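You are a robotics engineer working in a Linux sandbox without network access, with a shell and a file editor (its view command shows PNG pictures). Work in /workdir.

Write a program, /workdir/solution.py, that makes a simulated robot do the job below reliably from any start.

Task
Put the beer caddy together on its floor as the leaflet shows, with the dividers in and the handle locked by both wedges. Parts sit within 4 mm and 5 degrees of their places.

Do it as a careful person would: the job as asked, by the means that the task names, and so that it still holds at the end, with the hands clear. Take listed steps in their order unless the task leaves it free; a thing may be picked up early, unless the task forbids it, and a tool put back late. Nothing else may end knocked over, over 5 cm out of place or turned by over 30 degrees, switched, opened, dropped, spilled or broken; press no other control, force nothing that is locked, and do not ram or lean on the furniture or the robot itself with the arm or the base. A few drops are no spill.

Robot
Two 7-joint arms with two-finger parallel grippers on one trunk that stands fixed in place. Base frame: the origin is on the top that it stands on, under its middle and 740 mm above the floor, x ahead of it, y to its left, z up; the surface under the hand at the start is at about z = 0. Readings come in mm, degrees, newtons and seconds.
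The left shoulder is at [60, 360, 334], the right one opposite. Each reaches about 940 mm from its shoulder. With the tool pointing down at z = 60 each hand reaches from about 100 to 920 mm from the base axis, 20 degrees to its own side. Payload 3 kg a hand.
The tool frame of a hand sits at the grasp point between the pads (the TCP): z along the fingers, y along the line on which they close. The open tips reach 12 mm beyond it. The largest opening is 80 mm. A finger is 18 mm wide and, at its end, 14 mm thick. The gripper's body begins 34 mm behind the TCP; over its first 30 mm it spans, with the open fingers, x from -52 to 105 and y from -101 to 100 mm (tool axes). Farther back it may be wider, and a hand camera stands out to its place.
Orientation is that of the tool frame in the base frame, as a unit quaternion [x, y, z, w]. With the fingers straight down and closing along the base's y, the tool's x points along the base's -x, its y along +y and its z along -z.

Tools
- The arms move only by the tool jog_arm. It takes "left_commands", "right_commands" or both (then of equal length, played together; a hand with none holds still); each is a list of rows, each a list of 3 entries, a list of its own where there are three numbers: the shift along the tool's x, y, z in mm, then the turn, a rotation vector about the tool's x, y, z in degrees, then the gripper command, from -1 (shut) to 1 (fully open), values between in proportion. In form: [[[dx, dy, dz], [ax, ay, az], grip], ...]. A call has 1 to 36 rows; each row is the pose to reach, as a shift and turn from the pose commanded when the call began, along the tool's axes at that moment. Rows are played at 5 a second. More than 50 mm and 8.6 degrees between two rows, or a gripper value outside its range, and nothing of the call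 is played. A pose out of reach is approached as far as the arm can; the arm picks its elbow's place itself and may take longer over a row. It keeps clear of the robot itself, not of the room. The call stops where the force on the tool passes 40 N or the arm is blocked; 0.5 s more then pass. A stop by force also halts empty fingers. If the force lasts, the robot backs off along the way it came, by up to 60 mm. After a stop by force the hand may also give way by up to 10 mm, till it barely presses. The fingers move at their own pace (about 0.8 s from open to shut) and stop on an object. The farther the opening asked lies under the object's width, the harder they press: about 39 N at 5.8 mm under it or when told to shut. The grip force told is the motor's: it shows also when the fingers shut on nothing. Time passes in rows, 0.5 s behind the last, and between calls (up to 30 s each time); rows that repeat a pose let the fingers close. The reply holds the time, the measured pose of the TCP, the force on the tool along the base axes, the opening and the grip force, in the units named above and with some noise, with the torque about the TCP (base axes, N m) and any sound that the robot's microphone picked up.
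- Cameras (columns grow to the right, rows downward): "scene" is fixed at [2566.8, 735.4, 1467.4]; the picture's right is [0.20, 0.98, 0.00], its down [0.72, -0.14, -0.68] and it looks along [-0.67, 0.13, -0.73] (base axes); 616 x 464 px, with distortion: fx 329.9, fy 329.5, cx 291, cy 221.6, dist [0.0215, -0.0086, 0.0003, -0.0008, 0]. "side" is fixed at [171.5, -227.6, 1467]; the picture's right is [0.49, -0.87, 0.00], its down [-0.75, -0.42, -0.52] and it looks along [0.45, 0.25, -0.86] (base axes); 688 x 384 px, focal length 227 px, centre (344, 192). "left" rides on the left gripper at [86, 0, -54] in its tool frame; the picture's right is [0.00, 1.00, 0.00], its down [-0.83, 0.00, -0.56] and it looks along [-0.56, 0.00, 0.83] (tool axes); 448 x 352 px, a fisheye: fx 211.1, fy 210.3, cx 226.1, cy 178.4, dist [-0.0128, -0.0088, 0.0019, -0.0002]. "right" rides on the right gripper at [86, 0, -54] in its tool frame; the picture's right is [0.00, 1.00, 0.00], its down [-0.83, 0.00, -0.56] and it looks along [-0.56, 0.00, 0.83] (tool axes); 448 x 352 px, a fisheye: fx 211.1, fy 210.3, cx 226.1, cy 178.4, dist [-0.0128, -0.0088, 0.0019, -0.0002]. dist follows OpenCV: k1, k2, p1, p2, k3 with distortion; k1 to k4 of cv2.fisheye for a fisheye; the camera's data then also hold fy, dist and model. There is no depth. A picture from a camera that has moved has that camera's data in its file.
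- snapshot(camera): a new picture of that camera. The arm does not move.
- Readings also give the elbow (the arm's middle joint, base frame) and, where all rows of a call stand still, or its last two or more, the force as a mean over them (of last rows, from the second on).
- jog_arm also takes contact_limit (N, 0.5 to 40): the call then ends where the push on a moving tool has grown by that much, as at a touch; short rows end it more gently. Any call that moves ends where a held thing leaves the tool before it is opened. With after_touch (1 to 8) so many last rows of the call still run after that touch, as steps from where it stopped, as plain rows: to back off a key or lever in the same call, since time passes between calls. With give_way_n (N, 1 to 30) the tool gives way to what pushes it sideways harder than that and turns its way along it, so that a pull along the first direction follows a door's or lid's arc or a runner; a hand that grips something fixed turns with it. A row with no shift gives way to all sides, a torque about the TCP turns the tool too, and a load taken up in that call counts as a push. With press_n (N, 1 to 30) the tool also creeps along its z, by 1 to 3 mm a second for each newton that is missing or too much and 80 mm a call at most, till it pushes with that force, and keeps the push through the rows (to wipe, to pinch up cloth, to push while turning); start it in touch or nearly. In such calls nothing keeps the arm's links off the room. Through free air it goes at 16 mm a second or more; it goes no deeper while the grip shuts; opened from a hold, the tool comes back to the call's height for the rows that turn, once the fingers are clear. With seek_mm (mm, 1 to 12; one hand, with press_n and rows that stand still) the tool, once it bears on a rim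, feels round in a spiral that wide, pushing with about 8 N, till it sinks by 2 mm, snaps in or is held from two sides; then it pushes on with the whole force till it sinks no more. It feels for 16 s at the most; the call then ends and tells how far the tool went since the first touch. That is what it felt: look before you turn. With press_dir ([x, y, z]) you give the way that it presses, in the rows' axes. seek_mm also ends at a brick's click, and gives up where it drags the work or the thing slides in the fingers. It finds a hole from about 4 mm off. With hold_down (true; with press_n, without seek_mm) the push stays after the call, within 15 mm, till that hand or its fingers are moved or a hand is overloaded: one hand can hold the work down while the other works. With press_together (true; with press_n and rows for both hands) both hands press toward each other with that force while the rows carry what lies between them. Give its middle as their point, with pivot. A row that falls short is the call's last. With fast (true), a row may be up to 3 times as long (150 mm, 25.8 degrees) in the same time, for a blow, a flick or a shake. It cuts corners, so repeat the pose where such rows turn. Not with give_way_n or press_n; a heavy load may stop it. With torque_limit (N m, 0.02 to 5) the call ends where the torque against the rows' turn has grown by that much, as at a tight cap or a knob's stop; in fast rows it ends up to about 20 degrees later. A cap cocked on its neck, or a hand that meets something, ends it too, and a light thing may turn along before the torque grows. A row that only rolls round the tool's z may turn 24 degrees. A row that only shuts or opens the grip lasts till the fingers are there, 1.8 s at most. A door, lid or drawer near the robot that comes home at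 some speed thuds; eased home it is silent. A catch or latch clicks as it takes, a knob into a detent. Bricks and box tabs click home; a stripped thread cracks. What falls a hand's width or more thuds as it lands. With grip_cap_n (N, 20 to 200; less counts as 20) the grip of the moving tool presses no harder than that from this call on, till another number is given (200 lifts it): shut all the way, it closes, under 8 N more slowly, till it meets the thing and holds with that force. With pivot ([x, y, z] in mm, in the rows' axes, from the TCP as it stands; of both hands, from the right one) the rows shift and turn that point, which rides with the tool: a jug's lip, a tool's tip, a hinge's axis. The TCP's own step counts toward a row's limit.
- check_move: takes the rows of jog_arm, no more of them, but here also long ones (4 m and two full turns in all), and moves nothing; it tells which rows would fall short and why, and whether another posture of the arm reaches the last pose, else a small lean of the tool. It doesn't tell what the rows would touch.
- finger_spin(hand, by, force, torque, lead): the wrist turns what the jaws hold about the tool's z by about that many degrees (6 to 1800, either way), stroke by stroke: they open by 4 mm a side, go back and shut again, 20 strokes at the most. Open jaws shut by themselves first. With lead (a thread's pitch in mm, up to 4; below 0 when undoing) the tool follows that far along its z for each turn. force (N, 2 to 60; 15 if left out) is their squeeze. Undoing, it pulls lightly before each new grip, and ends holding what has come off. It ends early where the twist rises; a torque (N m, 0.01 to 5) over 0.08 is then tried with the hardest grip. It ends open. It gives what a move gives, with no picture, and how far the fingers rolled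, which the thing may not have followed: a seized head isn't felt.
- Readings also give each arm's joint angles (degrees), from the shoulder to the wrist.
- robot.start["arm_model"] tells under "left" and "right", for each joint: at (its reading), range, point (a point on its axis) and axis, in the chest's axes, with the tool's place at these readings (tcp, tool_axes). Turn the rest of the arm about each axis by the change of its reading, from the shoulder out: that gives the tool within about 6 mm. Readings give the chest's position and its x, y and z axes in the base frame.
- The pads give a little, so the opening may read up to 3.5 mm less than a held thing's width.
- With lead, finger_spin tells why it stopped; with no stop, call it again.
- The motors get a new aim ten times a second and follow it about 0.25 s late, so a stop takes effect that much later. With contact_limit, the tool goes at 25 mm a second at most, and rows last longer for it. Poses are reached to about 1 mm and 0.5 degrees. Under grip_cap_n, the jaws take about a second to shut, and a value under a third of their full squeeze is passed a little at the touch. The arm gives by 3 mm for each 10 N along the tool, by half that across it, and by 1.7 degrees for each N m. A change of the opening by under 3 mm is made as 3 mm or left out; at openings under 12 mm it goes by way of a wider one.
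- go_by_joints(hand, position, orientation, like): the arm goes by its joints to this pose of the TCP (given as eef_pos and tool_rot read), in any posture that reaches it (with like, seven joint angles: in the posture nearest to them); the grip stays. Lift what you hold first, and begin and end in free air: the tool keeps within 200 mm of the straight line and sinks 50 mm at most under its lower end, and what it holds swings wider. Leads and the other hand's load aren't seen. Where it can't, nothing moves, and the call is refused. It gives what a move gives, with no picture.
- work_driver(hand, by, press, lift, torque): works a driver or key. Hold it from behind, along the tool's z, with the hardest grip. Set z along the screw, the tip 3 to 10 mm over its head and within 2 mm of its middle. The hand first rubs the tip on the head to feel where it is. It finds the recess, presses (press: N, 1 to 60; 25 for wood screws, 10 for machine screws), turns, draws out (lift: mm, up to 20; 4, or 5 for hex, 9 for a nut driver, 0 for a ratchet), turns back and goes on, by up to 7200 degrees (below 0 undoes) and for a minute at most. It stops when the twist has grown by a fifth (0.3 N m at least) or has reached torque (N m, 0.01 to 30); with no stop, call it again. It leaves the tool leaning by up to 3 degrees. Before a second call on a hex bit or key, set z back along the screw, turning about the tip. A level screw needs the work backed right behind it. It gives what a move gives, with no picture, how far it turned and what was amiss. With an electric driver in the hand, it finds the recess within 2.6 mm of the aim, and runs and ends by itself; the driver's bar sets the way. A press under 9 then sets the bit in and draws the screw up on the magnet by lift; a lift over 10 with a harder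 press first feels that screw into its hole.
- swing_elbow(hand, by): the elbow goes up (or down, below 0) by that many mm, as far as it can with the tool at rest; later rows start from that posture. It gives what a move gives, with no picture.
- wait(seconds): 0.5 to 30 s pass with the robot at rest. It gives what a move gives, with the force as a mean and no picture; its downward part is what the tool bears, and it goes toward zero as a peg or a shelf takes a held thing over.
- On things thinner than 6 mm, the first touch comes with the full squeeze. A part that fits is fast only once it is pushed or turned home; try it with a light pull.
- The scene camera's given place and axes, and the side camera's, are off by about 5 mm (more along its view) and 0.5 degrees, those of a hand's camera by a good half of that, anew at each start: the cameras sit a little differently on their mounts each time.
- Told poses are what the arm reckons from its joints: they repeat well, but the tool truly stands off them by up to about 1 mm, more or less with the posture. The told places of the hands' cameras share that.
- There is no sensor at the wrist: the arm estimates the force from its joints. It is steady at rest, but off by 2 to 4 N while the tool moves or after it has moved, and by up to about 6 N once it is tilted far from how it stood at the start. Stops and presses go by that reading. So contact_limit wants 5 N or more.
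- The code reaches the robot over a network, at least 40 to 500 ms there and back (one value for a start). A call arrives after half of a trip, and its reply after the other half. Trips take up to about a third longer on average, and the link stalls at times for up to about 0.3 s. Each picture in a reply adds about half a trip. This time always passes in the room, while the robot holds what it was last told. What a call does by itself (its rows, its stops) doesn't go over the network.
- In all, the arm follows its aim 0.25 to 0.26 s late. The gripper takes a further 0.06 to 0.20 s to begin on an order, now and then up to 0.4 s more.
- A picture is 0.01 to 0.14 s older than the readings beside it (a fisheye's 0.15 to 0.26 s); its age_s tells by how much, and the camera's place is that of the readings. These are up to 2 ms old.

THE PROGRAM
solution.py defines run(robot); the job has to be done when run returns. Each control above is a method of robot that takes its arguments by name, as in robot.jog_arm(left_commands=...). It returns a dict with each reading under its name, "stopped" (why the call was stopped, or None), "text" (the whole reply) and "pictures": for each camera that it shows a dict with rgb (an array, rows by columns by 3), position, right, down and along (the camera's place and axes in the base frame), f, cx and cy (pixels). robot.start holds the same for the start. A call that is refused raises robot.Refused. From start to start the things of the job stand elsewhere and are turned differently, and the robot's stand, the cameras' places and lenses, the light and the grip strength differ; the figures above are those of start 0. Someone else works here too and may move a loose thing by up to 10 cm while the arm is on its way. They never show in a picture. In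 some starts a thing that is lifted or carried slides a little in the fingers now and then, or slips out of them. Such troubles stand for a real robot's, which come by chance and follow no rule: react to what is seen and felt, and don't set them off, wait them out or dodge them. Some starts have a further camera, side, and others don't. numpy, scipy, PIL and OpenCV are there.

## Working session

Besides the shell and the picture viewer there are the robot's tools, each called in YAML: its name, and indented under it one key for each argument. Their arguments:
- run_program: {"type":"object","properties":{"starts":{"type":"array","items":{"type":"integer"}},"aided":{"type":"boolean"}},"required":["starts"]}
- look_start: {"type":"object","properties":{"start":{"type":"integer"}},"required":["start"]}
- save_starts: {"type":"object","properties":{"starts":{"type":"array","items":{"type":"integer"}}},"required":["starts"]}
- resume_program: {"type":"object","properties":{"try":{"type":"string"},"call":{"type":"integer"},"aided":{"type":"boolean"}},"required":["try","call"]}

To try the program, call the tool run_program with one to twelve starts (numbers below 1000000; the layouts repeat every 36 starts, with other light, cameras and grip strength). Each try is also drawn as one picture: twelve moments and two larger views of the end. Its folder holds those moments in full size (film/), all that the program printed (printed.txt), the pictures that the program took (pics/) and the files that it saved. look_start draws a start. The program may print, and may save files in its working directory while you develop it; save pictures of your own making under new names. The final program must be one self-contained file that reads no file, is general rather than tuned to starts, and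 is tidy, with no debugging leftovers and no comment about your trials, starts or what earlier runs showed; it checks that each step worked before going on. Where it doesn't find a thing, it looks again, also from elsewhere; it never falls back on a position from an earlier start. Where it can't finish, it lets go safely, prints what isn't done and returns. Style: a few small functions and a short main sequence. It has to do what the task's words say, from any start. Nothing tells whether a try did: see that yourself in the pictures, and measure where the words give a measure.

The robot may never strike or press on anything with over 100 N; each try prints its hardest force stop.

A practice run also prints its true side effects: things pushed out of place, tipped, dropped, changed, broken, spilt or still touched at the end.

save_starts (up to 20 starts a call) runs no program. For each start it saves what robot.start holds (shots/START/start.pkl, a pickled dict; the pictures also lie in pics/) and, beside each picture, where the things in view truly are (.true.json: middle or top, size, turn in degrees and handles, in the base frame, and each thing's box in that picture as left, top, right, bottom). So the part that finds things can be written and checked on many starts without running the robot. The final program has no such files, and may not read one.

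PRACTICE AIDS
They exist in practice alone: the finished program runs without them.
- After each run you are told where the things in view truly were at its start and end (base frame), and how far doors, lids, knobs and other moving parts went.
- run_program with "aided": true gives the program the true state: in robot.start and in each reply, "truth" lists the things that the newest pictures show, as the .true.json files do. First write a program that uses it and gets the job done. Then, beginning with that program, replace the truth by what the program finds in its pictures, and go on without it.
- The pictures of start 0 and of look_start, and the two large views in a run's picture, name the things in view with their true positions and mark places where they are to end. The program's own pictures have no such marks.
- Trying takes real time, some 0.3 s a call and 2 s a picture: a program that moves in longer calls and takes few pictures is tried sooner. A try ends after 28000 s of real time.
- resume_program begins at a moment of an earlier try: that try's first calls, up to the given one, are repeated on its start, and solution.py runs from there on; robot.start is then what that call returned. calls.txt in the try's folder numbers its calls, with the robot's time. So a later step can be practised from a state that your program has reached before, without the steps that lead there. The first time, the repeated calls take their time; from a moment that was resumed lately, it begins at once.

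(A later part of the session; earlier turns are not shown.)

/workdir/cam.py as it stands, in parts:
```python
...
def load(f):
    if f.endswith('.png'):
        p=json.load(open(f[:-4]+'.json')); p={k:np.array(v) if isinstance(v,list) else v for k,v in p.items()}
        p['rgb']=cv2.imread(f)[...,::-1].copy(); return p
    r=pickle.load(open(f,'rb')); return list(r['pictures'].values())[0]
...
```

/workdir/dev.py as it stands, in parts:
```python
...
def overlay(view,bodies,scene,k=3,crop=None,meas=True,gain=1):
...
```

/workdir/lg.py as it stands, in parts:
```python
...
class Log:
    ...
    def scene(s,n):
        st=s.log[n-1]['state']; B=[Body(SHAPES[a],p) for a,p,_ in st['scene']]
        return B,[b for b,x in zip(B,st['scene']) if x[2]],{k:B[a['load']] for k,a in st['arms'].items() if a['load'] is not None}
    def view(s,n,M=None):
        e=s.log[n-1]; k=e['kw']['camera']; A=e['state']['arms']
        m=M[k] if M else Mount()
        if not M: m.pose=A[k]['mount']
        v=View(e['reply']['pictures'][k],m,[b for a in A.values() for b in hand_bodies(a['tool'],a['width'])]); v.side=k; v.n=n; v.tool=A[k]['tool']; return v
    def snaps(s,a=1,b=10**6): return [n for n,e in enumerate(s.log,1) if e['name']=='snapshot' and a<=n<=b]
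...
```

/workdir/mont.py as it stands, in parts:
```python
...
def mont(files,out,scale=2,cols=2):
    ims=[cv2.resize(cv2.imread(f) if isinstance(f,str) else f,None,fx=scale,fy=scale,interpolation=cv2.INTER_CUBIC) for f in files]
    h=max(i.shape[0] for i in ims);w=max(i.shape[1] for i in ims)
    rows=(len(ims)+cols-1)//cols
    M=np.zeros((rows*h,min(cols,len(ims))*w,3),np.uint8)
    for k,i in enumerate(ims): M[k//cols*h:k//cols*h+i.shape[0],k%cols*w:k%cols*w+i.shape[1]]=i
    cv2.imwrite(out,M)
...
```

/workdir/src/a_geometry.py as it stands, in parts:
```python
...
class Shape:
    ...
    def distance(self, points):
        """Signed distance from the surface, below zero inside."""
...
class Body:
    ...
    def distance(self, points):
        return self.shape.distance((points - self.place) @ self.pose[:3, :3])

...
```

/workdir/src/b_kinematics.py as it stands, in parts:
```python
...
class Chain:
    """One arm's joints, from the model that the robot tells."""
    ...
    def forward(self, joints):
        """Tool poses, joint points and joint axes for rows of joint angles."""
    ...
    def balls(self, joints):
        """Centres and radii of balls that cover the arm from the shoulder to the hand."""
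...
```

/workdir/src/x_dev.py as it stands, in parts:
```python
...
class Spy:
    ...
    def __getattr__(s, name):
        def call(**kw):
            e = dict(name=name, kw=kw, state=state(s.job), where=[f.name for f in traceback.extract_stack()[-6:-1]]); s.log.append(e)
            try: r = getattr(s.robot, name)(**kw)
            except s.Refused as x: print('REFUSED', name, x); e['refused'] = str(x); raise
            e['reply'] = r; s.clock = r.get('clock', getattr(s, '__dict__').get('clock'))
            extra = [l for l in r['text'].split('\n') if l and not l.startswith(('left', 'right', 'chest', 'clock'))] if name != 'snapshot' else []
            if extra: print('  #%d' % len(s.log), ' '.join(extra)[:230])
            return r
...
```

run_program:
  starts: [2,0,3,4]

```text
start 2: the program ran to its end; ended at 217 s after 105 calls; force stops 0; side effects: cd end1 is still touched; picture: runs/013_start2/film.png
truly, at the start (base frame, mm): end panel middle [850.0, -300.0, 145.0], turned 90.0 degrees; side slat middle [820.0, -110.0, 23.0], turned -90.0 degrees; side slat middle [782.0, -110.0, 23.0], turned -90.0 degrees; side slat middle [744.0, -110.0, 23.0], turned -90.0 degrees; short divider middle [875.0, -130.0, 49.0], turned -90.0 degrees; walnut wedge middle [730.0, -285.0, 36.0], turned 0.0 degrees; end panel middle [270.0, -300.0, 145.0], turned 90.0 degrees; side slat middle [376.0, -110.0, 23.0], turned -90.0 degrees; side slat middle [338.0, -110.0, 23.0], turned -90.0 degrees; side slat middle [300.0, -110.0, 23.0], turned -90.0 degrees; short divider middle [921.0, -130.0, 49.0], turned -90.0 degrees; walnut wedge middle [389.0, -285.0, 36.0], turned 180.0 degrees; long divider middle [225.0, -120.0, 52.0], turned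 -90.0 degrees; handle bar middle [557.0, -29.0, 9.0], turned -176.0 degrees; caddy leaflet middle [578.0, -424.0, 133.0], turned -179.0 degrees; caddy floor middle [560.0, -165.0, 9.0], turned 180.0 degrees
truly, at the end (base frame, mm): end panel middle [668.0, -165.0, 143.0], turned -180.0 degrees; side slat middle [820.0, -110.0, 23.0], turned -90.0 degrees; side slat middle [782.0, -110.0, 23.0], turned -90.0 degrees; side slat middle [744.0, -110.0, 23.0], turned -90.0 degrees; short divider middle [875.0, -130.0, 49.0], turned -90.0 degrees; walnut wedge middle [730.0, -285.0, 36.0], turned 0.0 degrees; end panel middle [452.0, -164.0, 197.0], turned 0.0 degrees; side slat middle [376.0, -110.0, 23.0], turned -90.0 degrees; side slat middle [338.0, -110.0, 23.0], turned -90.0 degrees; side slat middle [300.0, -110.0, 23.0], turned -90.0 degrees; short divider middle [921.0, -130.0, 49.0], turned -90.0 degrees; walnut wedge middle [389.0, -285.0, 36.0], turned 180.0 degrees; long divider middle [225.0, -120.0, 52.0], turned -90.0 degrees; handle bar middle [557.0, -29.0, 9.0], turned -176.0 degrees; caddy leaflet middle [578.0, -424.0, 133.0], turned -179.0 degrees; caddy floor middle [560.0, -165.0, 9.0], turned -180.0 degrees
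1 -1.7 -2.7] out 8.5 pose [0.4 0.0 8.4 0.1 0.1 0.1]
[0.8, 0.8, 0.8] in hand [ 0.1  0.3 -0.3  0.1  0.0  0.1] slack [-0.0 -0.2 -0.1 -0.0 -0.0  0.0] [-0.0 -0.3 -0.0  0.0 -0.0  0.1]
stop 0 nudge 0 free True [-0.2 -0.2  1.3] out 1.3 pose [0.4 0.1 1.0 0.1 0.2 0.2]
placed [ 0.5  0.4  0.6 -0.2  0.5 -0.1] 0.81
== step 1 end panel call 88 clock 180.3 cpu 59
pick left [ 269.8 -299.9  145.8] support 0.91 moved [-0.4 -0.0  0.2 -0.4  0.0  0.1]
width 11.8 force [0.5 0.3 0.6]
[0.5, 0.46, 0.45] Traceback (most recent call last):
  File "solution.py", line 1142, in run
    job.mount(step)
    ~~~~~~~~~^^^^^^
  File "solution.py", line 1102, in mount
    return self.insert(puts[0], step)
           ~~~~~~~~~~~^^^^^^^^^^^^^^^
  File "solution.py", line 1066, in insert
    self.measure(arm, 18)
    ~~~~~~~~~~~~^^^^^^^^^
  File "solution.py", line 1036, in measure
    raise Trouble("the part in the hand is not to be made out")
<run_path>.Trouble: the part in the hand is not to be made out

cpu 69 cores 2

start 0: the program ran to its end; ended at 840 s after 398 calls; force stops 0; side effects: none; picture: runs/013_start0/film.png
truly, at the start (base frame, mm): end panel middle [850.0, -300.0, 145.0], turned 90.0 degrees; side slat middle [819.0, -131.0, 20.0], turned -90.0 degrees; side slat middle [782.0, -110.0, 23.0], turned -90.0 degrees; side slat middle [744.0, -110.0, 23.0], turned -90.0 degrees; short divider middle [875.0, -130.0, 49.0], turned -90.0 degrees; walnut wedge middle [730.0, -285.0, 36.0], turned 0.0 degrees; end panel middle [270.0, -300.0, 145.0], turned 90.0 degrees; side slat middle [376.0, -110.0, 23.0], turned -90.0 degrees; side slat middle [338.0, -110.0, 23.0], turned -90.0 degrees; side slat middle [300.0, -110.0, 23.0], turned -90.0 degrees; short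 divider middle [921.0, -130.0, 49.0], turned -90.0 degrees; walnut wedge middle [390.0, -285.0, 36.0], turned -180.0 degrees; long divider middle [225.0, -120.0, 52.0], turned -90.0 degrees; handle bar middle [582.0, -15.0, 9.0], turned 171.0 degrees; caddy leaflet middle [571.0, -422.0, 133.0], turned 179.0 degrees; caddy floor middle [560.0, -165.0, 9.0], turned 180.0 degrees
truly, at the end (base frame, mm): end panel middle [669.0, -165.0, 143.0], turned 180.0 degrees; side slat middle [561.0, -94.0, 75.0], turned 0.0 degrees; side slat middle [782.0, -110.0, 23.0], turned -90.0 degrees; side slat middle [745.0, -108.0, 23.0], turned -90.0 degrees; short divider middle [875.0, -130.0, 49.0], turned -90.0 degrees; walnut wedge middle [730.0, -285.0, 36.0], turned 0.0 degrees; end panel middle [453.0, -166.0, 143.0], turned 0.0 degrees; side slat middle [561.0, -94.0, 37.0], turned -180.0 degrees; side slat middle [560.0, -237.0, 37.0], turned -180.0 degrees; side slat middle [561.0, -237.0, 75.0], turned 0.0 degrees; short divider middle [921.0, -130.0, 49.0], turned -90.0 degrees; walnut wedge middle [390.0, -285.0, 36.0], turned -180.0 degrees; long divider middle [225.0, -120.0, 52.0], turned -90.0 degrees; handle bar middle [582.0, -15.0, 9.0], turned 171.0 degrees; caddy floor middle [560.0, -165.0, 9.0], turned -180.0 degrees; yellow plug middle [1028.0, -2.0, 8.0], turned 90.0 degrees
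0  0.2] 0.77
== step 6 slat call 391 clock 819.2 cpu 133
pick left [ 744.3 -111.1   23.3] support 0.91 moved [-1.1 -0.5  0.2 -0.2  0.0 -0.1]
width 8.5 force [0.4 0.0 2.5]
  #398 stopped in row 8 (left hand): the held thing left the tool; the commanded pose is now the measured one
ount
    self.pick(hold)
    ~~~~~~~~~^^^^^^
  File "solution.py", line 1016, in pick
    arm.move(LIFT @ arm.aim, stride=6)
    ~~~~~~~~^^^^^^^^^^^^^^^^^^^^^^^^^^
  File "solution.py", line 652, in move
    return self.jog(np.concatenate([between(a, b, stride, min(stride, 7)) for a, b in zip([self.aim, *tools], tools)]), **options)
           ~~~~~~~~^^^^^^^^^^^^^^^^^^^^^^^^^^^^^^^^^^^^^^^^^^^^^^^^^^^^^^^^^^^^^^^^^^^^^^^^^^^^^^^^^^^^^^^^^^^^^^^^^^^^^^^^^^^^^^^
  File "solution.py", line 643, in jog
    self.read(reply)
    ~~~~~~~~~^^^^^^^
  File "solution.py", line 622, in read
    raise Trouble("the part slipped out of the fingers")
<run_path>.Trouble: the part slipped out of the fingers

cpu 138 cores 2

start 3: the program ran to its end; ended at 275 s after 152 calls; force stops 0; side effects: cd slat12 is still touched; picture: runs/013_start3/film.png
truly, at the start (base frame, mm): end panel middle [850.0, -300.0, 145.0], turned 90.0 degrees; side slat middle [820.0, -110.0, 23.0], turned -90.0 degrees; side slat middle [782.0, -110.0, 23.0], turned -90.0 degrees; side slat middle [744.0, -110.0, 23.0], turned -90.0 degrees; short divider middle [875.0, -130.0, 49.0], turned -90.0 degrees; walnut wedge middle [730.0, -285.0, 36.0], turned 0.0 degrees; end panel middle [270.0, -300.0, 145.0], turned 90.0 degrees; side slat middle [376.0, -110.0, 23.0], turned -90.0 degrees; side slat middle [338.0, -110.0, 23.0], turned -90.0 degrees; side slat middle [265.0, -93.0, 19.0], turned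 -89.0 degrees; short divider middle [921.0, -130.0, 49.0], turned -90.0 degrees; walnut wedge middle [389.0, -285.0, 36.0], turned 180.0 degrees; long divider middle [225.0, -120.0, 52.0], turned -90.0 degrees; handle bar middle [583.0, 8.0, 9.0], turned -177.0 degrees; caddy leaflet middle [572.0, -437.0, 133.0], turned 180.0 degrees; caddy floor middle [560.0, -165.0, 9.0], turned 180.0 degrees
truly, at the end (base frame, mm): end panel middle [668.0, -165.0, 143.0], turned -180.0 degrees; side slat middle [820.0, -110.0, 23.0], turned -90.0 degrees; side slat middle [782.0, -110.0, 23.0], turned -90.0 degrees; side slat middle [744.0, -110.0, 23.0], turned -90.0 degrees; short divider middle [875.0, -130.0, 49.0], turned -90.0 degrees; end panel middle [452.0, -165.0, 143.0], turned 0.0 degrees; side slat middle [376.0, -110.0, 23.0], turned -90.0 degrees; side slat middle [338.0, -110.0, 23.0], turned -90.0 degrees; side slat middle [500.0, -95.0, 440.0], turned 142.0 degrees; short divider middle [921.0, -130.0, 49.0], turned -90.0 degrees; walnut wedge middle [389.0, -285.0, 36.0], turned 180.0 degrees; long divider middle [225.0, -120.0, 52.0], turned -90.0 degrees; handle bar middle [583.0, 8.0, 9.0], turned -177.0 degrees; caddy floor middle [560.0, -165.0, 9.0], turned -180.0 degrees
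.1] [ 0.4 -0.0 -0.1 -0.0 -0.0  0.1]
stop 9 nudge 0 free True [ 0.4 -0.7 -1.8] out 7.9 pose [-0.7 -0.3  7.8 -0.1  0.1  0.2]
[0.83, 0.83, 0.82] in hand [-0.4  0.1  0.1 -0.0  0.0 -0.0] slack [ 0.1 -0.4  0.2 -0.1 -0.1  0.1] [ 0.4 -0.0 -0.0 -0.0 -0.0  0.1]
stop 0 nudge 0 free True [ 0.6 -1.3  0.6] out 0.6 pose [-0.6 -0.3  0.4 -0.1  0.1  0.1]
placed [-0.4 -0.1  0.3 -0.2  0.2  0.1] 0.81
== step 2 slat call 134 clock 222.9 cpu 51
pick left [265.5 -94.4  19.0] support 0.9 moved [-0.9 -0.2 -0.1  0.2 -0.0 -0.2]
width 8.7 force [ 0.1 -2.1  1.1]
[0.53, 0.53, 0.52] in hand [ 20.2   1.0  -4.6 -15.2  -1.2 179.1] slack [-0.3  0.2 -0.0 -0.1 -0.1  0.0] [ 0.0  0.0  0.0 -0.0  0.0  0.0]
Traceback (most recent call last):
  File "solution.py", line 1142, in run
    job.mount(step)
    ~~~~~~~~~^^^^^^
  File "solution.py", line 1103, in mount
    arm = self.hand_over(arm, step)
  File "solution.py", line 1052, in hand_over
    raise Trouble("the hands met")
<run_path>.Trouble: the hands met

cpu 70 cores 2

start 4: the program ran to its end; ended at 417 s after 221 calls; force stops 0; side effects: cd slat11 is still touched; picture: runs/013_start4/film.png
truly, at the start (base frame, mm): end panel middle [850.0, -300.0, 145.0], turned 90.0 degrees; side slat middle [820.0, -110.0, 23.0], turned -90.0 degrees; side slat middle [782.0, -110.0, 23.0], turned -90.0 degrees; side slat middle [744.0, -110.0, 23.0], turned -90.0 degrees; short divider middle [875.0, -130.0, 49.0], turned -90.0 degrees; walnut wedge middle [730.0, -285.0, 36.0], turned 0.0 degrees; end panel middle [270.0, -300.0, 145.0], turned 90.0 degrees; side slat middle [376.0, -110.0, 23.0], turned -90.0 degrees; side slat middle [338.0, -110.0, 23.0], turned -90.0 degrees; side slat middle [300.0, -110.0, 23.0], turned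 -90.0 degrees; short divider middle [921.0, -130.0, 49.0], turned -90.0 degrees; walnut wedge middle [390.0, -285.0, 36.0], turned -180.0 degrees; long divider middle [225.0, -120.0, 52.0], turned -90.0 degrees; handle bar middle [556.0, -22.0, 9.0], turned -175.0 degrees; caddy leaflet middle [583.0, -428.0, 133.0], turned 179.0 degrees; caddy floor middle [560.0, -165.0, 9.0], turned 180.0 degrees
truly, at the end (base frame, mm): end panel middle [674.0, -166.0, 143.0], turned -180.0 degrees; side slat middle [820.0, -110.0, 23.0], turned -90.0 degrees; side slat middle [782.0, -110.0, 23.0], turned -90.0 degrees; side slat middle [744.0, -110.0, 23.0], turned -90.0 degrees; short divider middle [875.0, -130.0, 49.0], turned -90.0 degrees; walnut wedge middle [730.0, -285.0, 36.0], turned 0.0 degrees; end panel middle [453.0, -165.0, 143.0], turned 0.0 degrees; side slat middle [376.0, -110.0, 23.0], turned -90.0 degrees; side slat middle [566.0, -237.0, 146.0], turned 0.0 degrees; side slat middle [300.0, -110.0, 23.0], turned -90.0 degrees; short divider middle [921.0, -130.0, 49.0], turned -90.0 degrees; long divider middle [225.0, -120.0, 52.0], turned -90.0 degrees; handle bar middle [556.0, -22.0, 9.0], turned -175.0 degrees; caddy floor middle [561.0, -166.0, 9.0], turned 180.0 degrees; caddy leaflet middle [583.0, -428.0, 133.0], turned 179.0 degrees
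so far: 2 stopped in row 5 (right hand): the force on the tool changed by as much as was asked; the commanded pose now lies on the row's line, as far along as the tool got
  #217 hardest press of base, trunk or arm so far: 42 N stops so far: 2
  #219 hardest press of base, trunk or arm so far: 42 N stops so far: 2
[0.66, 0.66, 0.66] in hand [-2.8  0.0 -0.4  0.1 -0.9 -0.2] slack [-1.6  0.4  0.9 -0.0 -0.0 -0.1] [-0.5 -0.5 -0.4  0.1 -0.1 -0.0]
stop 0 nudge -0.8 free False [-2.4  0.4  0.1] out 72.1 pose [-3.9  0.1 71.2 -0.5 -0.4 -0.5]
  #221 hardest press of base, trunk or arm so far: 42 N stops so far: 2
Traceback (most recent call last):
  File "solution.py", line 1142, in run
    job.mount(step)
    ~~~~~~~~~^^^^^^
  File "solution.py", line 1102, in mount
    return self.insert(puts[0], step)
           ~~~~~~~~~~~^^^^^^^^^^^^^^^
  File "solution.py", line 1081, in insert
    raise Trouble(f"the {step.name} does not go in")
<run_path>.Trouble: the slat does not go in

cpu 76 cores 2
```

```bash
cd /workdir; sed -i "s/'\\\\n' + ' ' \* 1500/'\\\\n' + '-' * 1024/" src/x_dev.py; sed -i "s/('left', 'right', 'chest', 'clock')/('left', 'right', 'chest', 'clock', 'hardest', 'stops so')/" src/x_dev.py; for r in 013_start0 013_start4; do sed -n '/== step 2/,/Traceback/p' runs/$r/printed.txt | grep -v "^  #.*hardest.*far: [0-9]$" | sed 's/slack.*//; s/the commanded pose.*//' | cut -c1-160 | head -75; done
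```

```text
== step 2 slat call 134 clock 284.8 cpu 57
pick right [ 336.8 -107.5   23.1] support 0.92 moved [ 2.1  1.2  0.3 -0.1 -0.0  0.0]
width 8.5 force [-0.2 -0.6 -1.1]
[0.76, 0.76, 0.76] in hand [ 3.6 -1.0  0.5  0.3 -0.6 -0.1] 
[0.82, 0.81, 0.81] in hand [-1.2  0.3 -0.5  0.0  0.7  0.0] 
stop 164 nudge 0 free True [-1.1 -1.3  1.5] out 164.2 pose [ -1.3  -0.1 162.9  -0.1   0.7  -0.2]
[0.77, 0.77, 0.76] in hand [ 0.3 -0.0  0.1  0.0 -0.0 -0.0] 
stop 127 nudge 0 free True [ 0.0 -0.2 -0.8] out 127.1 pose [  0.2  -0.1 126.7  -0.2   0.2  -0.2]
[0.76, 0.75, 0.75] in hand [-0.0 -0.4  0.3  0.0  0.0  0.1] 
stop 110 nudge 0 free True [-0.5  0.3 -1.8] out 110.0 pose [  0.2  -0.2 109.6  -0.2   0.2  -0.1]
  #171 stopped in row 11 (right hand): the force on the tool changed by as much as was asked; 
[0.78, 0.77, 0.76] in hand [ 2.4  0.2  0.8 -0.5 -0.6 -0.2] 
stop 0 nudge 0 free False [ 0.0  1.1 -0.7] out 2.3 pose [ 2.6 -0.2  1.5 -0.7 -0.4 -0.2]
placed [ 0.7  0.5 -0.0  1.3 -0.0 -0.1] 0.82
== step 3 slat call 184 clock 391.4 cpu 78
pick right [ 374.7 -106.9   22.8] support 0.89 moved [ 2.7  1.2  0.1 -0.3 -0.1  0.1]
width 8.5 force [ 0.6 -0.5  0.1]
REFUSED go_by_joints it found no way there; nothing moved
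[0.75, 0.74, 0.72] in hand [-2.9  0.5  0.3  0.0 -0.4  0.1] 
width 8.5 force [-6.4  0.5 -2.3]
[0.82, 0.78, 0.78] in hand [-0.3  0.4  0.6 -0.1 -0.4 -0.5] 
[0.84, 0.84, 0.83] in hand [ 0.5  0.2 -0.1  0.9 -0.1 -0.2] 
stop 164 nudge 0 free True [ 0.2 -0.5  1.6] out 163.9 pose [  0.5  -0.1 163.1   0.8  -0.4  -0.5]
[0.86, 0.86, 0.85] in hand [ 0.1 -0.3  0.6 -0.5  0.0 -0.1] 
stop 127 nudge 0 free True [-0.3  0.2  1.0] out 127.0 pose [ -0.0  -0.5 126.7  -0.6  -0.2  -0.1]
[0.83, 0.82, 0.8] in hand [-0.3  0.4 -0.6  0.1  0.2 -0.1] 
stop 110 nudge 0 free True [-0.3 -0.2  2.1] out 109.9 pose [  0.2  -0.1 109.2   0.1   0.4  -0.1]
[0.8, 0.77, 0.76] in hand [ 1.9 -0.2 -0.4  0.2 -0.1  0.3] 
stop 0 nudge 0 free True [-0.6  1.8  4.2] out 0.2 pose [ 2.2 -0.1 -0.3  0.3 -0.2  0.2]
placed [-0.2 -0.1 -0.9 -0.0  0.1  0.3] 0.83
== step 4 slat call 248 clock 525.4 cpu 100
pick left [ 300.4 -108.4   23.0] support 0.69 moved [ 1.4 -0.3  0.0 -0.2  0.1 -0.2]
width 8.5 force [0.1 0.0 2.4]
[0.65, 0.54, 0.51] in hand [-19.3   0.9  -0.2   0.1   1.0   0.1] 
width 8.5 force [-2.5 -0.6 -2.2]
[0.84, 0.84, 0.83] in hand [18.8 -0.7 -0.2  0.3  1.0 -0.3] 
[0.8, 0.8, 0.8] in hand [-0.1  0.4 -0.2 -0.0  0.7  0.1] 
stop 126 nudge 0 free True [ 0.8  0.5 -0.2] out 126.7 pose [ -0.3   0.6 125.3   0.0   0.8   0.2]
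[0.83, 0.83, 0.83] in hand [ 0.3  0.4  0.0 -0.1 -0.1  0.1] 
stop 89 nudge 0 free True [-0.4  0.7 -1.3] out 88.7 pose [ 0.6 -0.0 88.4 -0.1  0.2  0.3]
[0.79, 0.79, 0.79] in hand [-0.1 -0.0 -0.6 -0.1 -0.0 -0.0] 
stop 72 nudge 0 free True [-0.8  0.3  0.5] out 71.0 pose [ 0.0  0.0 70.9 -0.2  0.1 -0.1]
[0.73, 0.71, 0.71] in hand [ 5.2 -1.0  1.8  0.3  1.3 -0.0] 
stop 0 nudge 0 free True [ 0.0 -0.4  0.6] out 4.0 pose [ 5.4 -1.1  1.4  0.1  1.4 -0.1]
  #305 stopped in row 10 (right hand): the force on the tool changed by as much as was asked; 
[0.76, 0.76, 0.76] in hand [-3.6 -0.2 -0.9 -0.0 -1.2  0.0] 
stop 0 nudge 0 free False [-3.3 -1.3 -0.5] out 16.0 pose [-2.2 -1.0 13.8  0.1 -1.2 -0.0]
[0.76, 0.75, 0.75] in hand [ 4.6 -0.0  0.1 -0.2  0.1 -0.0] 
stop 0 nudge 0.4 free True [ 1.7  1.0 -0.2] out 1.2 pose [ 4.7 -0.2  0.6  0.0  0.3  0.1]
placed [ 0.5  0.6  0.1 -0.1  0.0 -0.0] 0.79
== step 5 slat call 325 clock 684.4 cpu 119
pick right [ 818.7 -129.6   20.6] support 0.83 moved [ 1.1  0.1  0.2  0.2  0.2 -0.3]
width 8.5 force [-0.1  0.5  0.7]
[0.88, 0.85, 0.82] in hand [  -2.8    0.5    0.2   -0.1    0.2 -180.0] 
width 8.5 force [-1.5  1.7  1.3]
REFUSED go_by_joints it found no way there; nothing moved
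[0.8, 0.8, 0.8] in hand [-2.6  0.7 -0.6 -0.3 -0.2 -0.4] 
[0.83, 0.83, 0.83] in hand [-0.3 -0.4 -0.1  0.5 -0.1 -0.1] 
stop 126 nudge 0 free True [ 0.6 -0.2  1.9] out 126.0 pose [ -0.7  -0.3 125.7   0.5   0.1  -0.3]
[0.87, 0.87, 0.85] in hand [-0.3 -0.3  0.6 -0.0  0.2  0.0] 
stop 89 nudge 0 free True [-0.4 -0.7  1.6] out 89.4 pose [-0.2 -0.5 88.9 -0.1  0.3  0.1]
[0.83, 0.83, 0.82] in hand [ 0.1 -0.2  0.1 -0.2  0.1  0.1] 
stop 72 nudge 0 free True [-0.6 -0.3  1.9] out 71.6 pose [ 0.4 -0.5 71.4 -0.4 -0.1  0.2]
[0.82, 0.81, 0.81] in hand [ 0.7  0.4 -0.5  0.4 -0.3 -0.1] 
stop 0 nudge 0 free True [-0.9  0.1  3.5] out -0.2 pose [ 0.6 -0.2 -0.5  0.5 -0.2  0.2]
placed [ 1.0  0.3 -0.8  0.2  0.0  0.2] 0.77
== step 6 slat call 391 clock 819.2 cpu 133
pick left [ 744.3 -111.1   23.3] support 0.91 moved [-1.1 -0.5  0.2 -0.2  0.0 -0.1]
width 8.5 force [0.4 0.0 2.5]
  #398 stopped in row 8 (left hand): the held thing left the tool; 
ount
    self.pick(hold)
    ~~~~~~~~~^^^^^^
  File "solution.py", line 1016, in pick
    arm.move(LIFT @ arm.aim, stride=6)
== step 2 slat call 134 clock 255.3 cpu 53
pick right [ 337.6 -109.0   23.1] support 0.92 moved [ 1.7  0.3  0.1 -0.0 -0.0 -0.0]
width 8.6 force [-0.4  0.2  0.6]
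[0.8, 0.79, 0.79] in hand [   1.1   -2.0    0.4    0.2    0.3 -179.8] 
  #156 stopped in row 7 (right hand): the force on the tool changed by as much as was asked; 
[0.79, 0.76, 0.76] in hand [ 0.2 -1.7 -0.1  0.6 -0.3 -0.2] 
stop 164 nudge 0 free False [-0.2  0.1  0.3] out 194.7 pose [  0.1  -1.4 193.6   0.7  -0.5   0.2]
[0.76, 0.76, 0.75] in hand [ 1.0  0.3 -0.7 -0.2 -0.3 -0.1] 
stop 164 nudge 0 free True [1.8 1.6 0.7] out 163.5 pose [  1.1   0.9 162.9  -0.2  -0.3  -0.3]
[0.76, 0.76, 0.76] in hand [-1.1 -0.2 -0.7 -0.1 -0.0  0.1] 
stop 127 nudge 0 free True [0.8 0.7 1.0] out 126.1 pose [ -0.9   0.2 125.8  -0.2   0.1   0.3]
[0.76, 0.74, 0.74] in hand [-0.1  0.1  0.6 -0.3 -0.1  0.1] 
stop 110 nudge 0 free True [1.4 1.1 0.5] out 110.3 pose [ -0.2   0.1 110.2  -0.2  -0.0  -0.1]
  #181 the right forearm leant on something, up to 13 N stopped in row 5 (right hand): the force on the tool changed by as much as was asked; 
  #182 the right forearm leant on something, up to 5 N
[0.78, 0.78, 0.78] in hand [ 2.2 -0.2  0.2 -0.2 -1.3  0.0] 
stop 0 nudge 0 free False [ 6.5  0.4 -0.6] out 74.4 pose [-0.1 -0.1 71.9 -0.3 -1.3 -0.1]
  #188 the right wrist leant on something, up to 25 N hardest press of base, trunk or arm so far: 41 N stops so far: 1 stopped in row 7 (right hand): the arm wa
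[0.6, 0.6, 0.6] in hand [ 4.0 -0.3 -1.0 -0.5  0.1 -0.1] 
stop 0 nudge 0 free False [ 2.4  2.8 -1.9] out 56.7 pose [ 2.5  0.2 56.5 -0.6  0.0 -0.3]
  #195 hardest press of base, trunk or arm so far: 41 N stops so far: 1 stopped in row 2 (right hand): the force on the tool changed by as much as was asked; 
[0.74, 0.71, 0.7] in hand [-3.8 -0.0 -0.2 -0.2 -0.3  0.1] 
stop 0 nudge 0.4 free False [-1.0  2.2  1.0] out 98.9 pose [-4.9  1.3 98.7 -0.3 -0.1 -0.0]
  #202 the right wrist leant on something, up to 27 N hardest press of base, trunk or arm so far: 42 N stops so far: 2 stopped in row 7 (right hand): the arm wa
[0.75, 0.72, 0.72] in hand [ 2.1 -0.1  0.2 -0.3 -0.2 -0.0] 
stop 0 nudge -0.4 free False [-2.8  1.5  1.3] out 54.2 pose [-0.4  0.4 54.1 -0.8  0.0 -0.2]
  #209 hardest press of base, trunk or arm so far: 42 N stops so far: 2 stopped in row 6 (right hand): the force on the tool changed by as much as was asked; 
[0.62, 0.61, 0.6] in hand [ 0.2 -0.2 -0.2 -0.1  0.3  0.1] 
stop 0 nudge 0.8 free False [-3.8  2.6  0.5] out 64.2 pose [-0.8  1.0 63.6 -0.5  0.3 -0.0]
  #216 hardest press of base, trunk or arm so far: 42 N stops so far: 2 stopped in row 5 (right hand): the force on the tool changed by as much as was asked; 
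[0.66, 0.66, 0.66] in hand [-2.8  0.0 -0.4  0.1 -0.9 -0.2] 
stop 0 nudge -0.8 free False [-2.4  0.4  0.1] out 72.1 pose [-3.9  0.1 71.2 -0.5 -0.4 -0.5]
Traceback (most recent call last):
```

```bash
cd /workdir && cat > t_cl.py <<'E'
from lg import *
L=Log(sys.argv[1]); n0=int(sys.argv[1].split('start')[1])%36; st=pickle.load(open(f'shots/{n0}/start.pkl','rb')); C={k:Chain(st,k) for k in('left','right')}
for n in range(int(sys.argv[2]),int(sys.argv[3])+1):
    e=L.log[n-1]; r=e.get('reply'); kw=e['kw']
    if e['name'] in('snapshot','wait') or not r: continue
    k=kw.get('hand') or ('left' if 'left_commands' in kw else 'right'); q=np.array(r[k+'_joint angles']); B,built,loads=L.scene(n)
    c,rad=C[k].balls(q[None]); d=np.array([b.distance(c[0])-rad for b in B if b is not loads.get(k)]); i,j=np.unravel_index(d.argmin(),d.shape)
    print(n,k[0],np.round(r[k+'_eef_pos']),q.round().astype(int),'gap',d.min().round(),'ball',j,c[0,j].round(),'fkerr',(C[k].forward(q[None])[0][0,:3,3]-r[k+'_eef_pos']).round(1),'F',r[k+'_contact_force'],[l[:50] for l in r['text'].split('\n') if 'leant' in l])
E
python t_cl.py 013_start4 140 190; python t_cl.py 013_start0 145 175;python t_cl.py 013_start0 275 315
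```

```text
140 r [337. -72.  88.] [ 50   8  -3 152 -11  26 -33] gap 91.0 ball 18 [337. -50. 242.] fkerr [0.1 0.3 0.2] F [0.7, 0.3, 0.8] []
141 r [338. -80.  29.] [ 50  19  -5 151 -14  17 -31] gap 66.0 ball 17 [338. -62. 156.] fkerr [0.6 0.4 0.2] F [-0.3, 0.4, 0.4] []
142 r [338. -80.  29.] [ 50  19  -5 151 -14  17 -31] gap 66.0 ball 17 [338. -62. 156.] fkerr [0.6 0.4 0.2] F [-0.4, 0.2, 0.6] []
143 r [337. -80.  79.] [ 49   9  -3 153 -12  24 -33] gap 86.0 ball 17 [337. -63. 205.] fkerr [-0.1  0.  -0.2] F [-0.4, 0.7, 0.2] []
144 r [279. -48. 198.] [ 49 -11  10 151 -15  50 -17] gap 178.0 ball 17 [264. -14. 320.] fkerr [ 0.  -0.1  0. ] F [-1.2, 1.4, -1.3] []
145 r [ 418. -105.  411.] [ 51 -17 -11 124  -9  81 -24] gap 252.0 ball 17 [422. -85. 537.] fkerr [-0.  -0.2 -0.7] F [-0.4, 1.0, -0.3] []
146 r [ 589. -237.  260.] [ 49  10 -38 118   9  62   7] gap 107.0 ball 17 [ 606. -238.  386.] fkerr [-0.  -0.3 -0.5] F [1.4, 1.7, 0.1] []
147 l [560. -29. 262.] [ 16  14  19 118  39  36 -86] gap 172.0 ball 23 [505.  -9. 396.] fkerr [-0.2 -0.  -0.1] F [-1.2, 1.6, 0.0] []
152 r [ 574. -236.  260.] [ 47   6 -33 122  -1  60 -30] gap 100.0 ball 22 [ 646. -224.  379.] fkerr [-0.5  0.2 -0.1] F [0.4, 0.8, -0.7] []
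153 r [ 559. -235.  260.] [ 46   1 -30 129  -9  53 -68] gap 81.0 ball 23 [ 615. -163.  375.] fkerr [0.3 0.3 0.4] F [-0.2, 1.3, 0.0] []
154 r [ 544. -235.  260.] [  46   -5  -29  136  -14   46 -109] gap 94.0 ball 22 [ 533. -163.  379.] fkerr [-0.  -0.3 -0. ] F [1.4, 1.9, -0.9] []
155 r [ 530. -234.  259.] [  53  -10  -38  142  -14   40 -154] gap 70.0 ball 23 [ 459. -178.  374.] fkerr [-0.1 -0.5 -0.4] F [0.1, 1.7, -0.7] []
156 r [ 530. -235.  236.] [  54   -7  -39  143  -11   36 -157] gap 48.0 ball 23 [ 459. -180.  351.] fkerr [ 0.2 -1.  -0.5] F [-0.2, 0.1, 0.3] []
161 r [ 530. -235.  259.] [  53  -10  -38  142  -14   40 -154] gap 70.0 ball 23 [ 458. -179.  374.] fkerr [-0.2 -0.4 -0.6] F [0.2, 1.1, -0.4] []
162 r [ 530. -236.  260.] [  53  -10  -38  142  -13   39 -155] gap 72.0 ball 23 [ 458. -183.  375.] fkerr [-0.1 -0.7 -0.1] F [0.6, 2.4, -0.4] []
163 r [ 530. -237.  206.] [  54   -3  -39  144   -7   30 -160] gap 19.0 ball 23 [ 458. -182.  322.] fkerr [-0.1  0.  -0. ] F [1.8, 1.6, 0.7] []
168 r [ 531. -236.  207.] [  54   -3  -39  145   -7   29 -160] gap 19.0 ball 23 [ 457. -182.  322.] fkerr [-0.1  0.3  0.2] F [0.3, 1.0, 0.4] []
169 r [ 531. -236.  170.] [  53    4  -38  146    1   23 -166] gap -17.0 ball 23 [ 458. -183.  284.] fkerr [ 0.1 -0.4 -0.5] F [0.8, 0.7, 1.0] []
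174 r [ 530. -236.  171.] [  54    3  -38  146    0   23 -165] gap -16.0 ball 23 [ 456. -183.  286.] fkerr [-0.2 -0.2 -0.4] F [0.2, 0.8, 0.0] []
175 r [ 530. -236.  153.] [  53    6  -37  146    4   21 -167] gap -21.0 ball 23 [ 457. -182.  268.] fkerr [-0.4 -0.5 -0.4] F [1.4, 1.1, 0.5] []
180 r [ 530. -236.  153.] [  53    6  -37  146    4   21 -167] gap -21.0 ball 23 [ 457. -182.  268.] fkerr [-0.1 -0.5 -0.2] F [1.3, 1.3, 0.2] []
181 r [ 532. -236.  115.] [  50   14  -31  145   16   16 -175] gap -18.0 ball 23 [ 460. -181.  229.] fkerr [ 0.3 -0.2  0.2] F [6.5, 0.4, -0.6] ['the right forearm leant on something, up to 13 N']
186 r [ 529. -236.  150.] [  54    7  -37  146    5   20 -168] gap -21.0 ball 23 [ 457. -181.  265.] fkerr [-0.  -0.2 -0.3] F [1.0, 1.2, -0.6] []
187 r [ 532. -236.  153.] [  54    7  -38  146    4   19 -167] gap -21.0 ball 23 [ 457. -181.  266.] fkerr [0.3 0.1 0.5] F [0.8, 0.7, -0.8] []
188 r [ 533. -236.  100.] [  45   16  -26  145   17   12 -176] gap -20.0 ball 23 [ 458. -181.  212.] fkerr [-0.2  0.2 -0. ] F [2.4, 2.8, -1.9] ['the right wrist leant on something, up to 25 N']
145 r [ 585. -168.  474.] [ 56  -9 -38 109  10  68  -9] gap 255.0 ball 13 [  60. -360.  334.] fkerr [-0.2  0.2 -0.4] F [-3.3, -1.2, -1.5] []
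146 r [ 589. -236.  260.] [ 50  10 -38 118   9  62   7] gap 106.0 ball 17 [ 606. -236.  387.] fkerr [-0.3  0.1 -0.1] F [-0.4, -0.2, 0.4] []
147 l [560. -28. 261.] [ 16  14  18 118  40  37 -86] gap 172.0 ball 23 [505.  -8. 396.] fkerr [ 0.3  0.4 -0.1] F [0.7, 0.9, 1.2] []
152 r [ 593. -237.  260.] [ 49  10 -38 118   9  62   6] gap 106.0 ball 17 [ 609. -237.  386.] fkerr [-0.8  0.9 -0.5] F [-0.7, -0.4, 0.5] []
153 r [ 592. -237.  206.] [ 48  15 -36 120  13  55   3] gap 57.0 ball 17 [ 609. -238.  333.] fkerr [-0.2 -0.1 -0.2] F [-1.1, -1.3, 1.5] []
158 r [ 592. -237.  207.] [ 47  15 -36 120  14  56   3] gap 58.0 ball 17 [ 609. -239.  333.] fkerr [-0.3 -0.7 -0.6] F [0.0, -1.4, -0.7] []
159 r [ 591. -237.  170.] [ 46  19 -34 121  17  52   1] gap 28.0 ball 17 [ 608. -237.  297.] fkerr [-0.5  1.   0.2] F [0.0, -0.2, -0.8] []
164 r [ 591. -237.  170.] [ 46  19 -34 121  17  51   1] gap 28.0 ball 17 [ 608. -237.  296.] fkerr [-0.3  0.8 -0.4] F [-0.1, -0.2, -0.8] []
165 r [ 591. -237.  152.] [ 45  21 -33 122  18  50   0] gap 24.0 ball 17 [ 609. -238.  279.] fkerr [0.2 0.1 0.4] F [-0.5, 0.3, -1.8] []
170 r [ 591. -237.  152.] [ 45  21 -33 122  18  50   0] gap 24.0 ball 17 [ 609. -238.  279.] fkerr [0.1 0.  0.1] F [-0.5, 0.3, -1.8] []
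171 r [ 591. -237.   43.] [ 40  35 -27 120  29  39  -7] gap 10.0 ball 4 [ 519. -155.  298.] fkerr [0.2 0.4 0.1] F [0.0, 1.1, -0.7] []
278 r [ 580. -238.  260.] [ 24  12 -12 112   6  73   8] gap 99.0 ball 17 [ 617. -238.  382.] fkerr [-0.3 -0.3 -0.2] F [-2.5, 0.8, -1.1] []
279 r [ 579. -237.  206.] [ 24  16 -12 115   7  66   8] gap 49.0 ball 17 [ 616. -237.  329.] fkerr [-0.2 -0.  -0. ] F [0.8, 0.5, -0.2] []
284 r [ 579. -237.  206.] [ 23  16 -12 115   7  67   7] gap 48.0 ball 17 [ 617. -237.  328.] fkerr [-0.2  0.4 -0.5] F [0.3, 0.2, -1.1] []
285 r [ 579. -236.  169.] [ 23  19 -11 116   8  62   7] gap 20.0 ball 17 [ 617. -237.  291.] fkerr [ 0.2 -0.4 -0.1] F [-0.4, 0.7, -1.3] []
290 r [ 579. -236.  169.] [ 23  19 -11 116   8  62   7] gap 20.0 ball 17 [ 617. -237.  291.] fkerr [-0.2 -0.2 -0.3] F [0.6, -0.1, -1.2] []
291 r [ 579. -236.  152.] [ 23  21 -11 116   9  60   6] gap 16.0 ball 17 [ 617. -236.  275.] fkerr [-0.3  0.5 -0. ] F [-0.8, 0.3, 0.5] []
296 r [ 579. -236.  153.] [ 23  21 -11 116   9  60   7] gap 16.0 ball 17 [ 617. -236.  276.] fkerr [0.  0.3 0.1] F [-0.5, -0.5, -0.1] []
297 r [ 579. -236.   81.] [ 22  29 -10 117  11  52   5] gap 3.0 ball 19 [ 635. -238.  258.] fkerr [ 0.1 -0.8  0.2] F [0.0, -0.4, 0.6] []
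302 r [ 579. -237.  117.] [ 22  25 -10 117  10  56   6] gap 9.0 ball 18 [ 625. -237.  264.] fkerr [-0.2  0.4 -0.4] F [-0.8, 0.7, -2.2] []
303 r [ 579. -237.  148.] [ 22  21 -10 117   9  60   7] gap 16.0 ball 17 [ 617. -237.  270.] fkerr [-0.2  0.1 -0. ] F [0.8, -0.4, -1.3] []
304 r [ 585. -237.  151.] [ 22  22 -10 114   9  62   6] gap 11.0 ball 17 [ 625. -238.  272.] fkerr [-0.1 -0.2 -0.2] F [0.9, 0.3, -0.9] []
305 r [ 583. -237.   94.] [ 21  28  -9 115  10  56   5] gap 0.0 ball 19 [ 643. -237.  269.] fkerr [-0.  -0.1 -0.3] F [-3.3, -1.3, -0.5] []
310 r [ 584. -237.  150.] [ 21  22 -10 114   8  62   7] gap 10.0 ball 17 [ 625. -236.  272.] fkerr [-0.2  1.  -0.1] F [0.1, 0.7, -1.4] []
311 r [ 581. -237.  153.] [ 22  21 -10 116   8  61   7] gap 14.0 ball 17 [ 620. -237.  275.] fkerr [ 0.   0.1 -0.1] F [1.1, 3.0, -1.1] []
312 r [ 581. -237.   81.] [ 21  29  -8 116  10  53   5] gap 2.0 ball 19 [ 636. -237.  257.] fkerr [ 0.1  0.  -0.1] F [1.7, 1.0, -0.2] []
```

```bash
cd /workdir && cat > t_v.py <<'E'
from lg import *
ims=[]
for spec in sys.argv[2:]:
    run,ns=spec.split(':'); L=Log(run)
    for n in map(int,ns.split(',')):
        for m in L.snaps(1,n)[-2:]:
            v=L.view(m); B,built,loads=L.scene(m); print(run,m,v.side)
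            ims.append(overlay(v,list(loads.values())+built,B,k=2)[:640])
mont(ims,'tmp/m.png',float(sys.argv[1]),2)
E
python t_v.py .9 013_start0:268 013_start3:152 013_start2:105
```

```text
013_start0 261 left
013_start0 263 right
013_start3 147 left
013_start3 149 right
013_start2 103 left
013_start2 105 right
```

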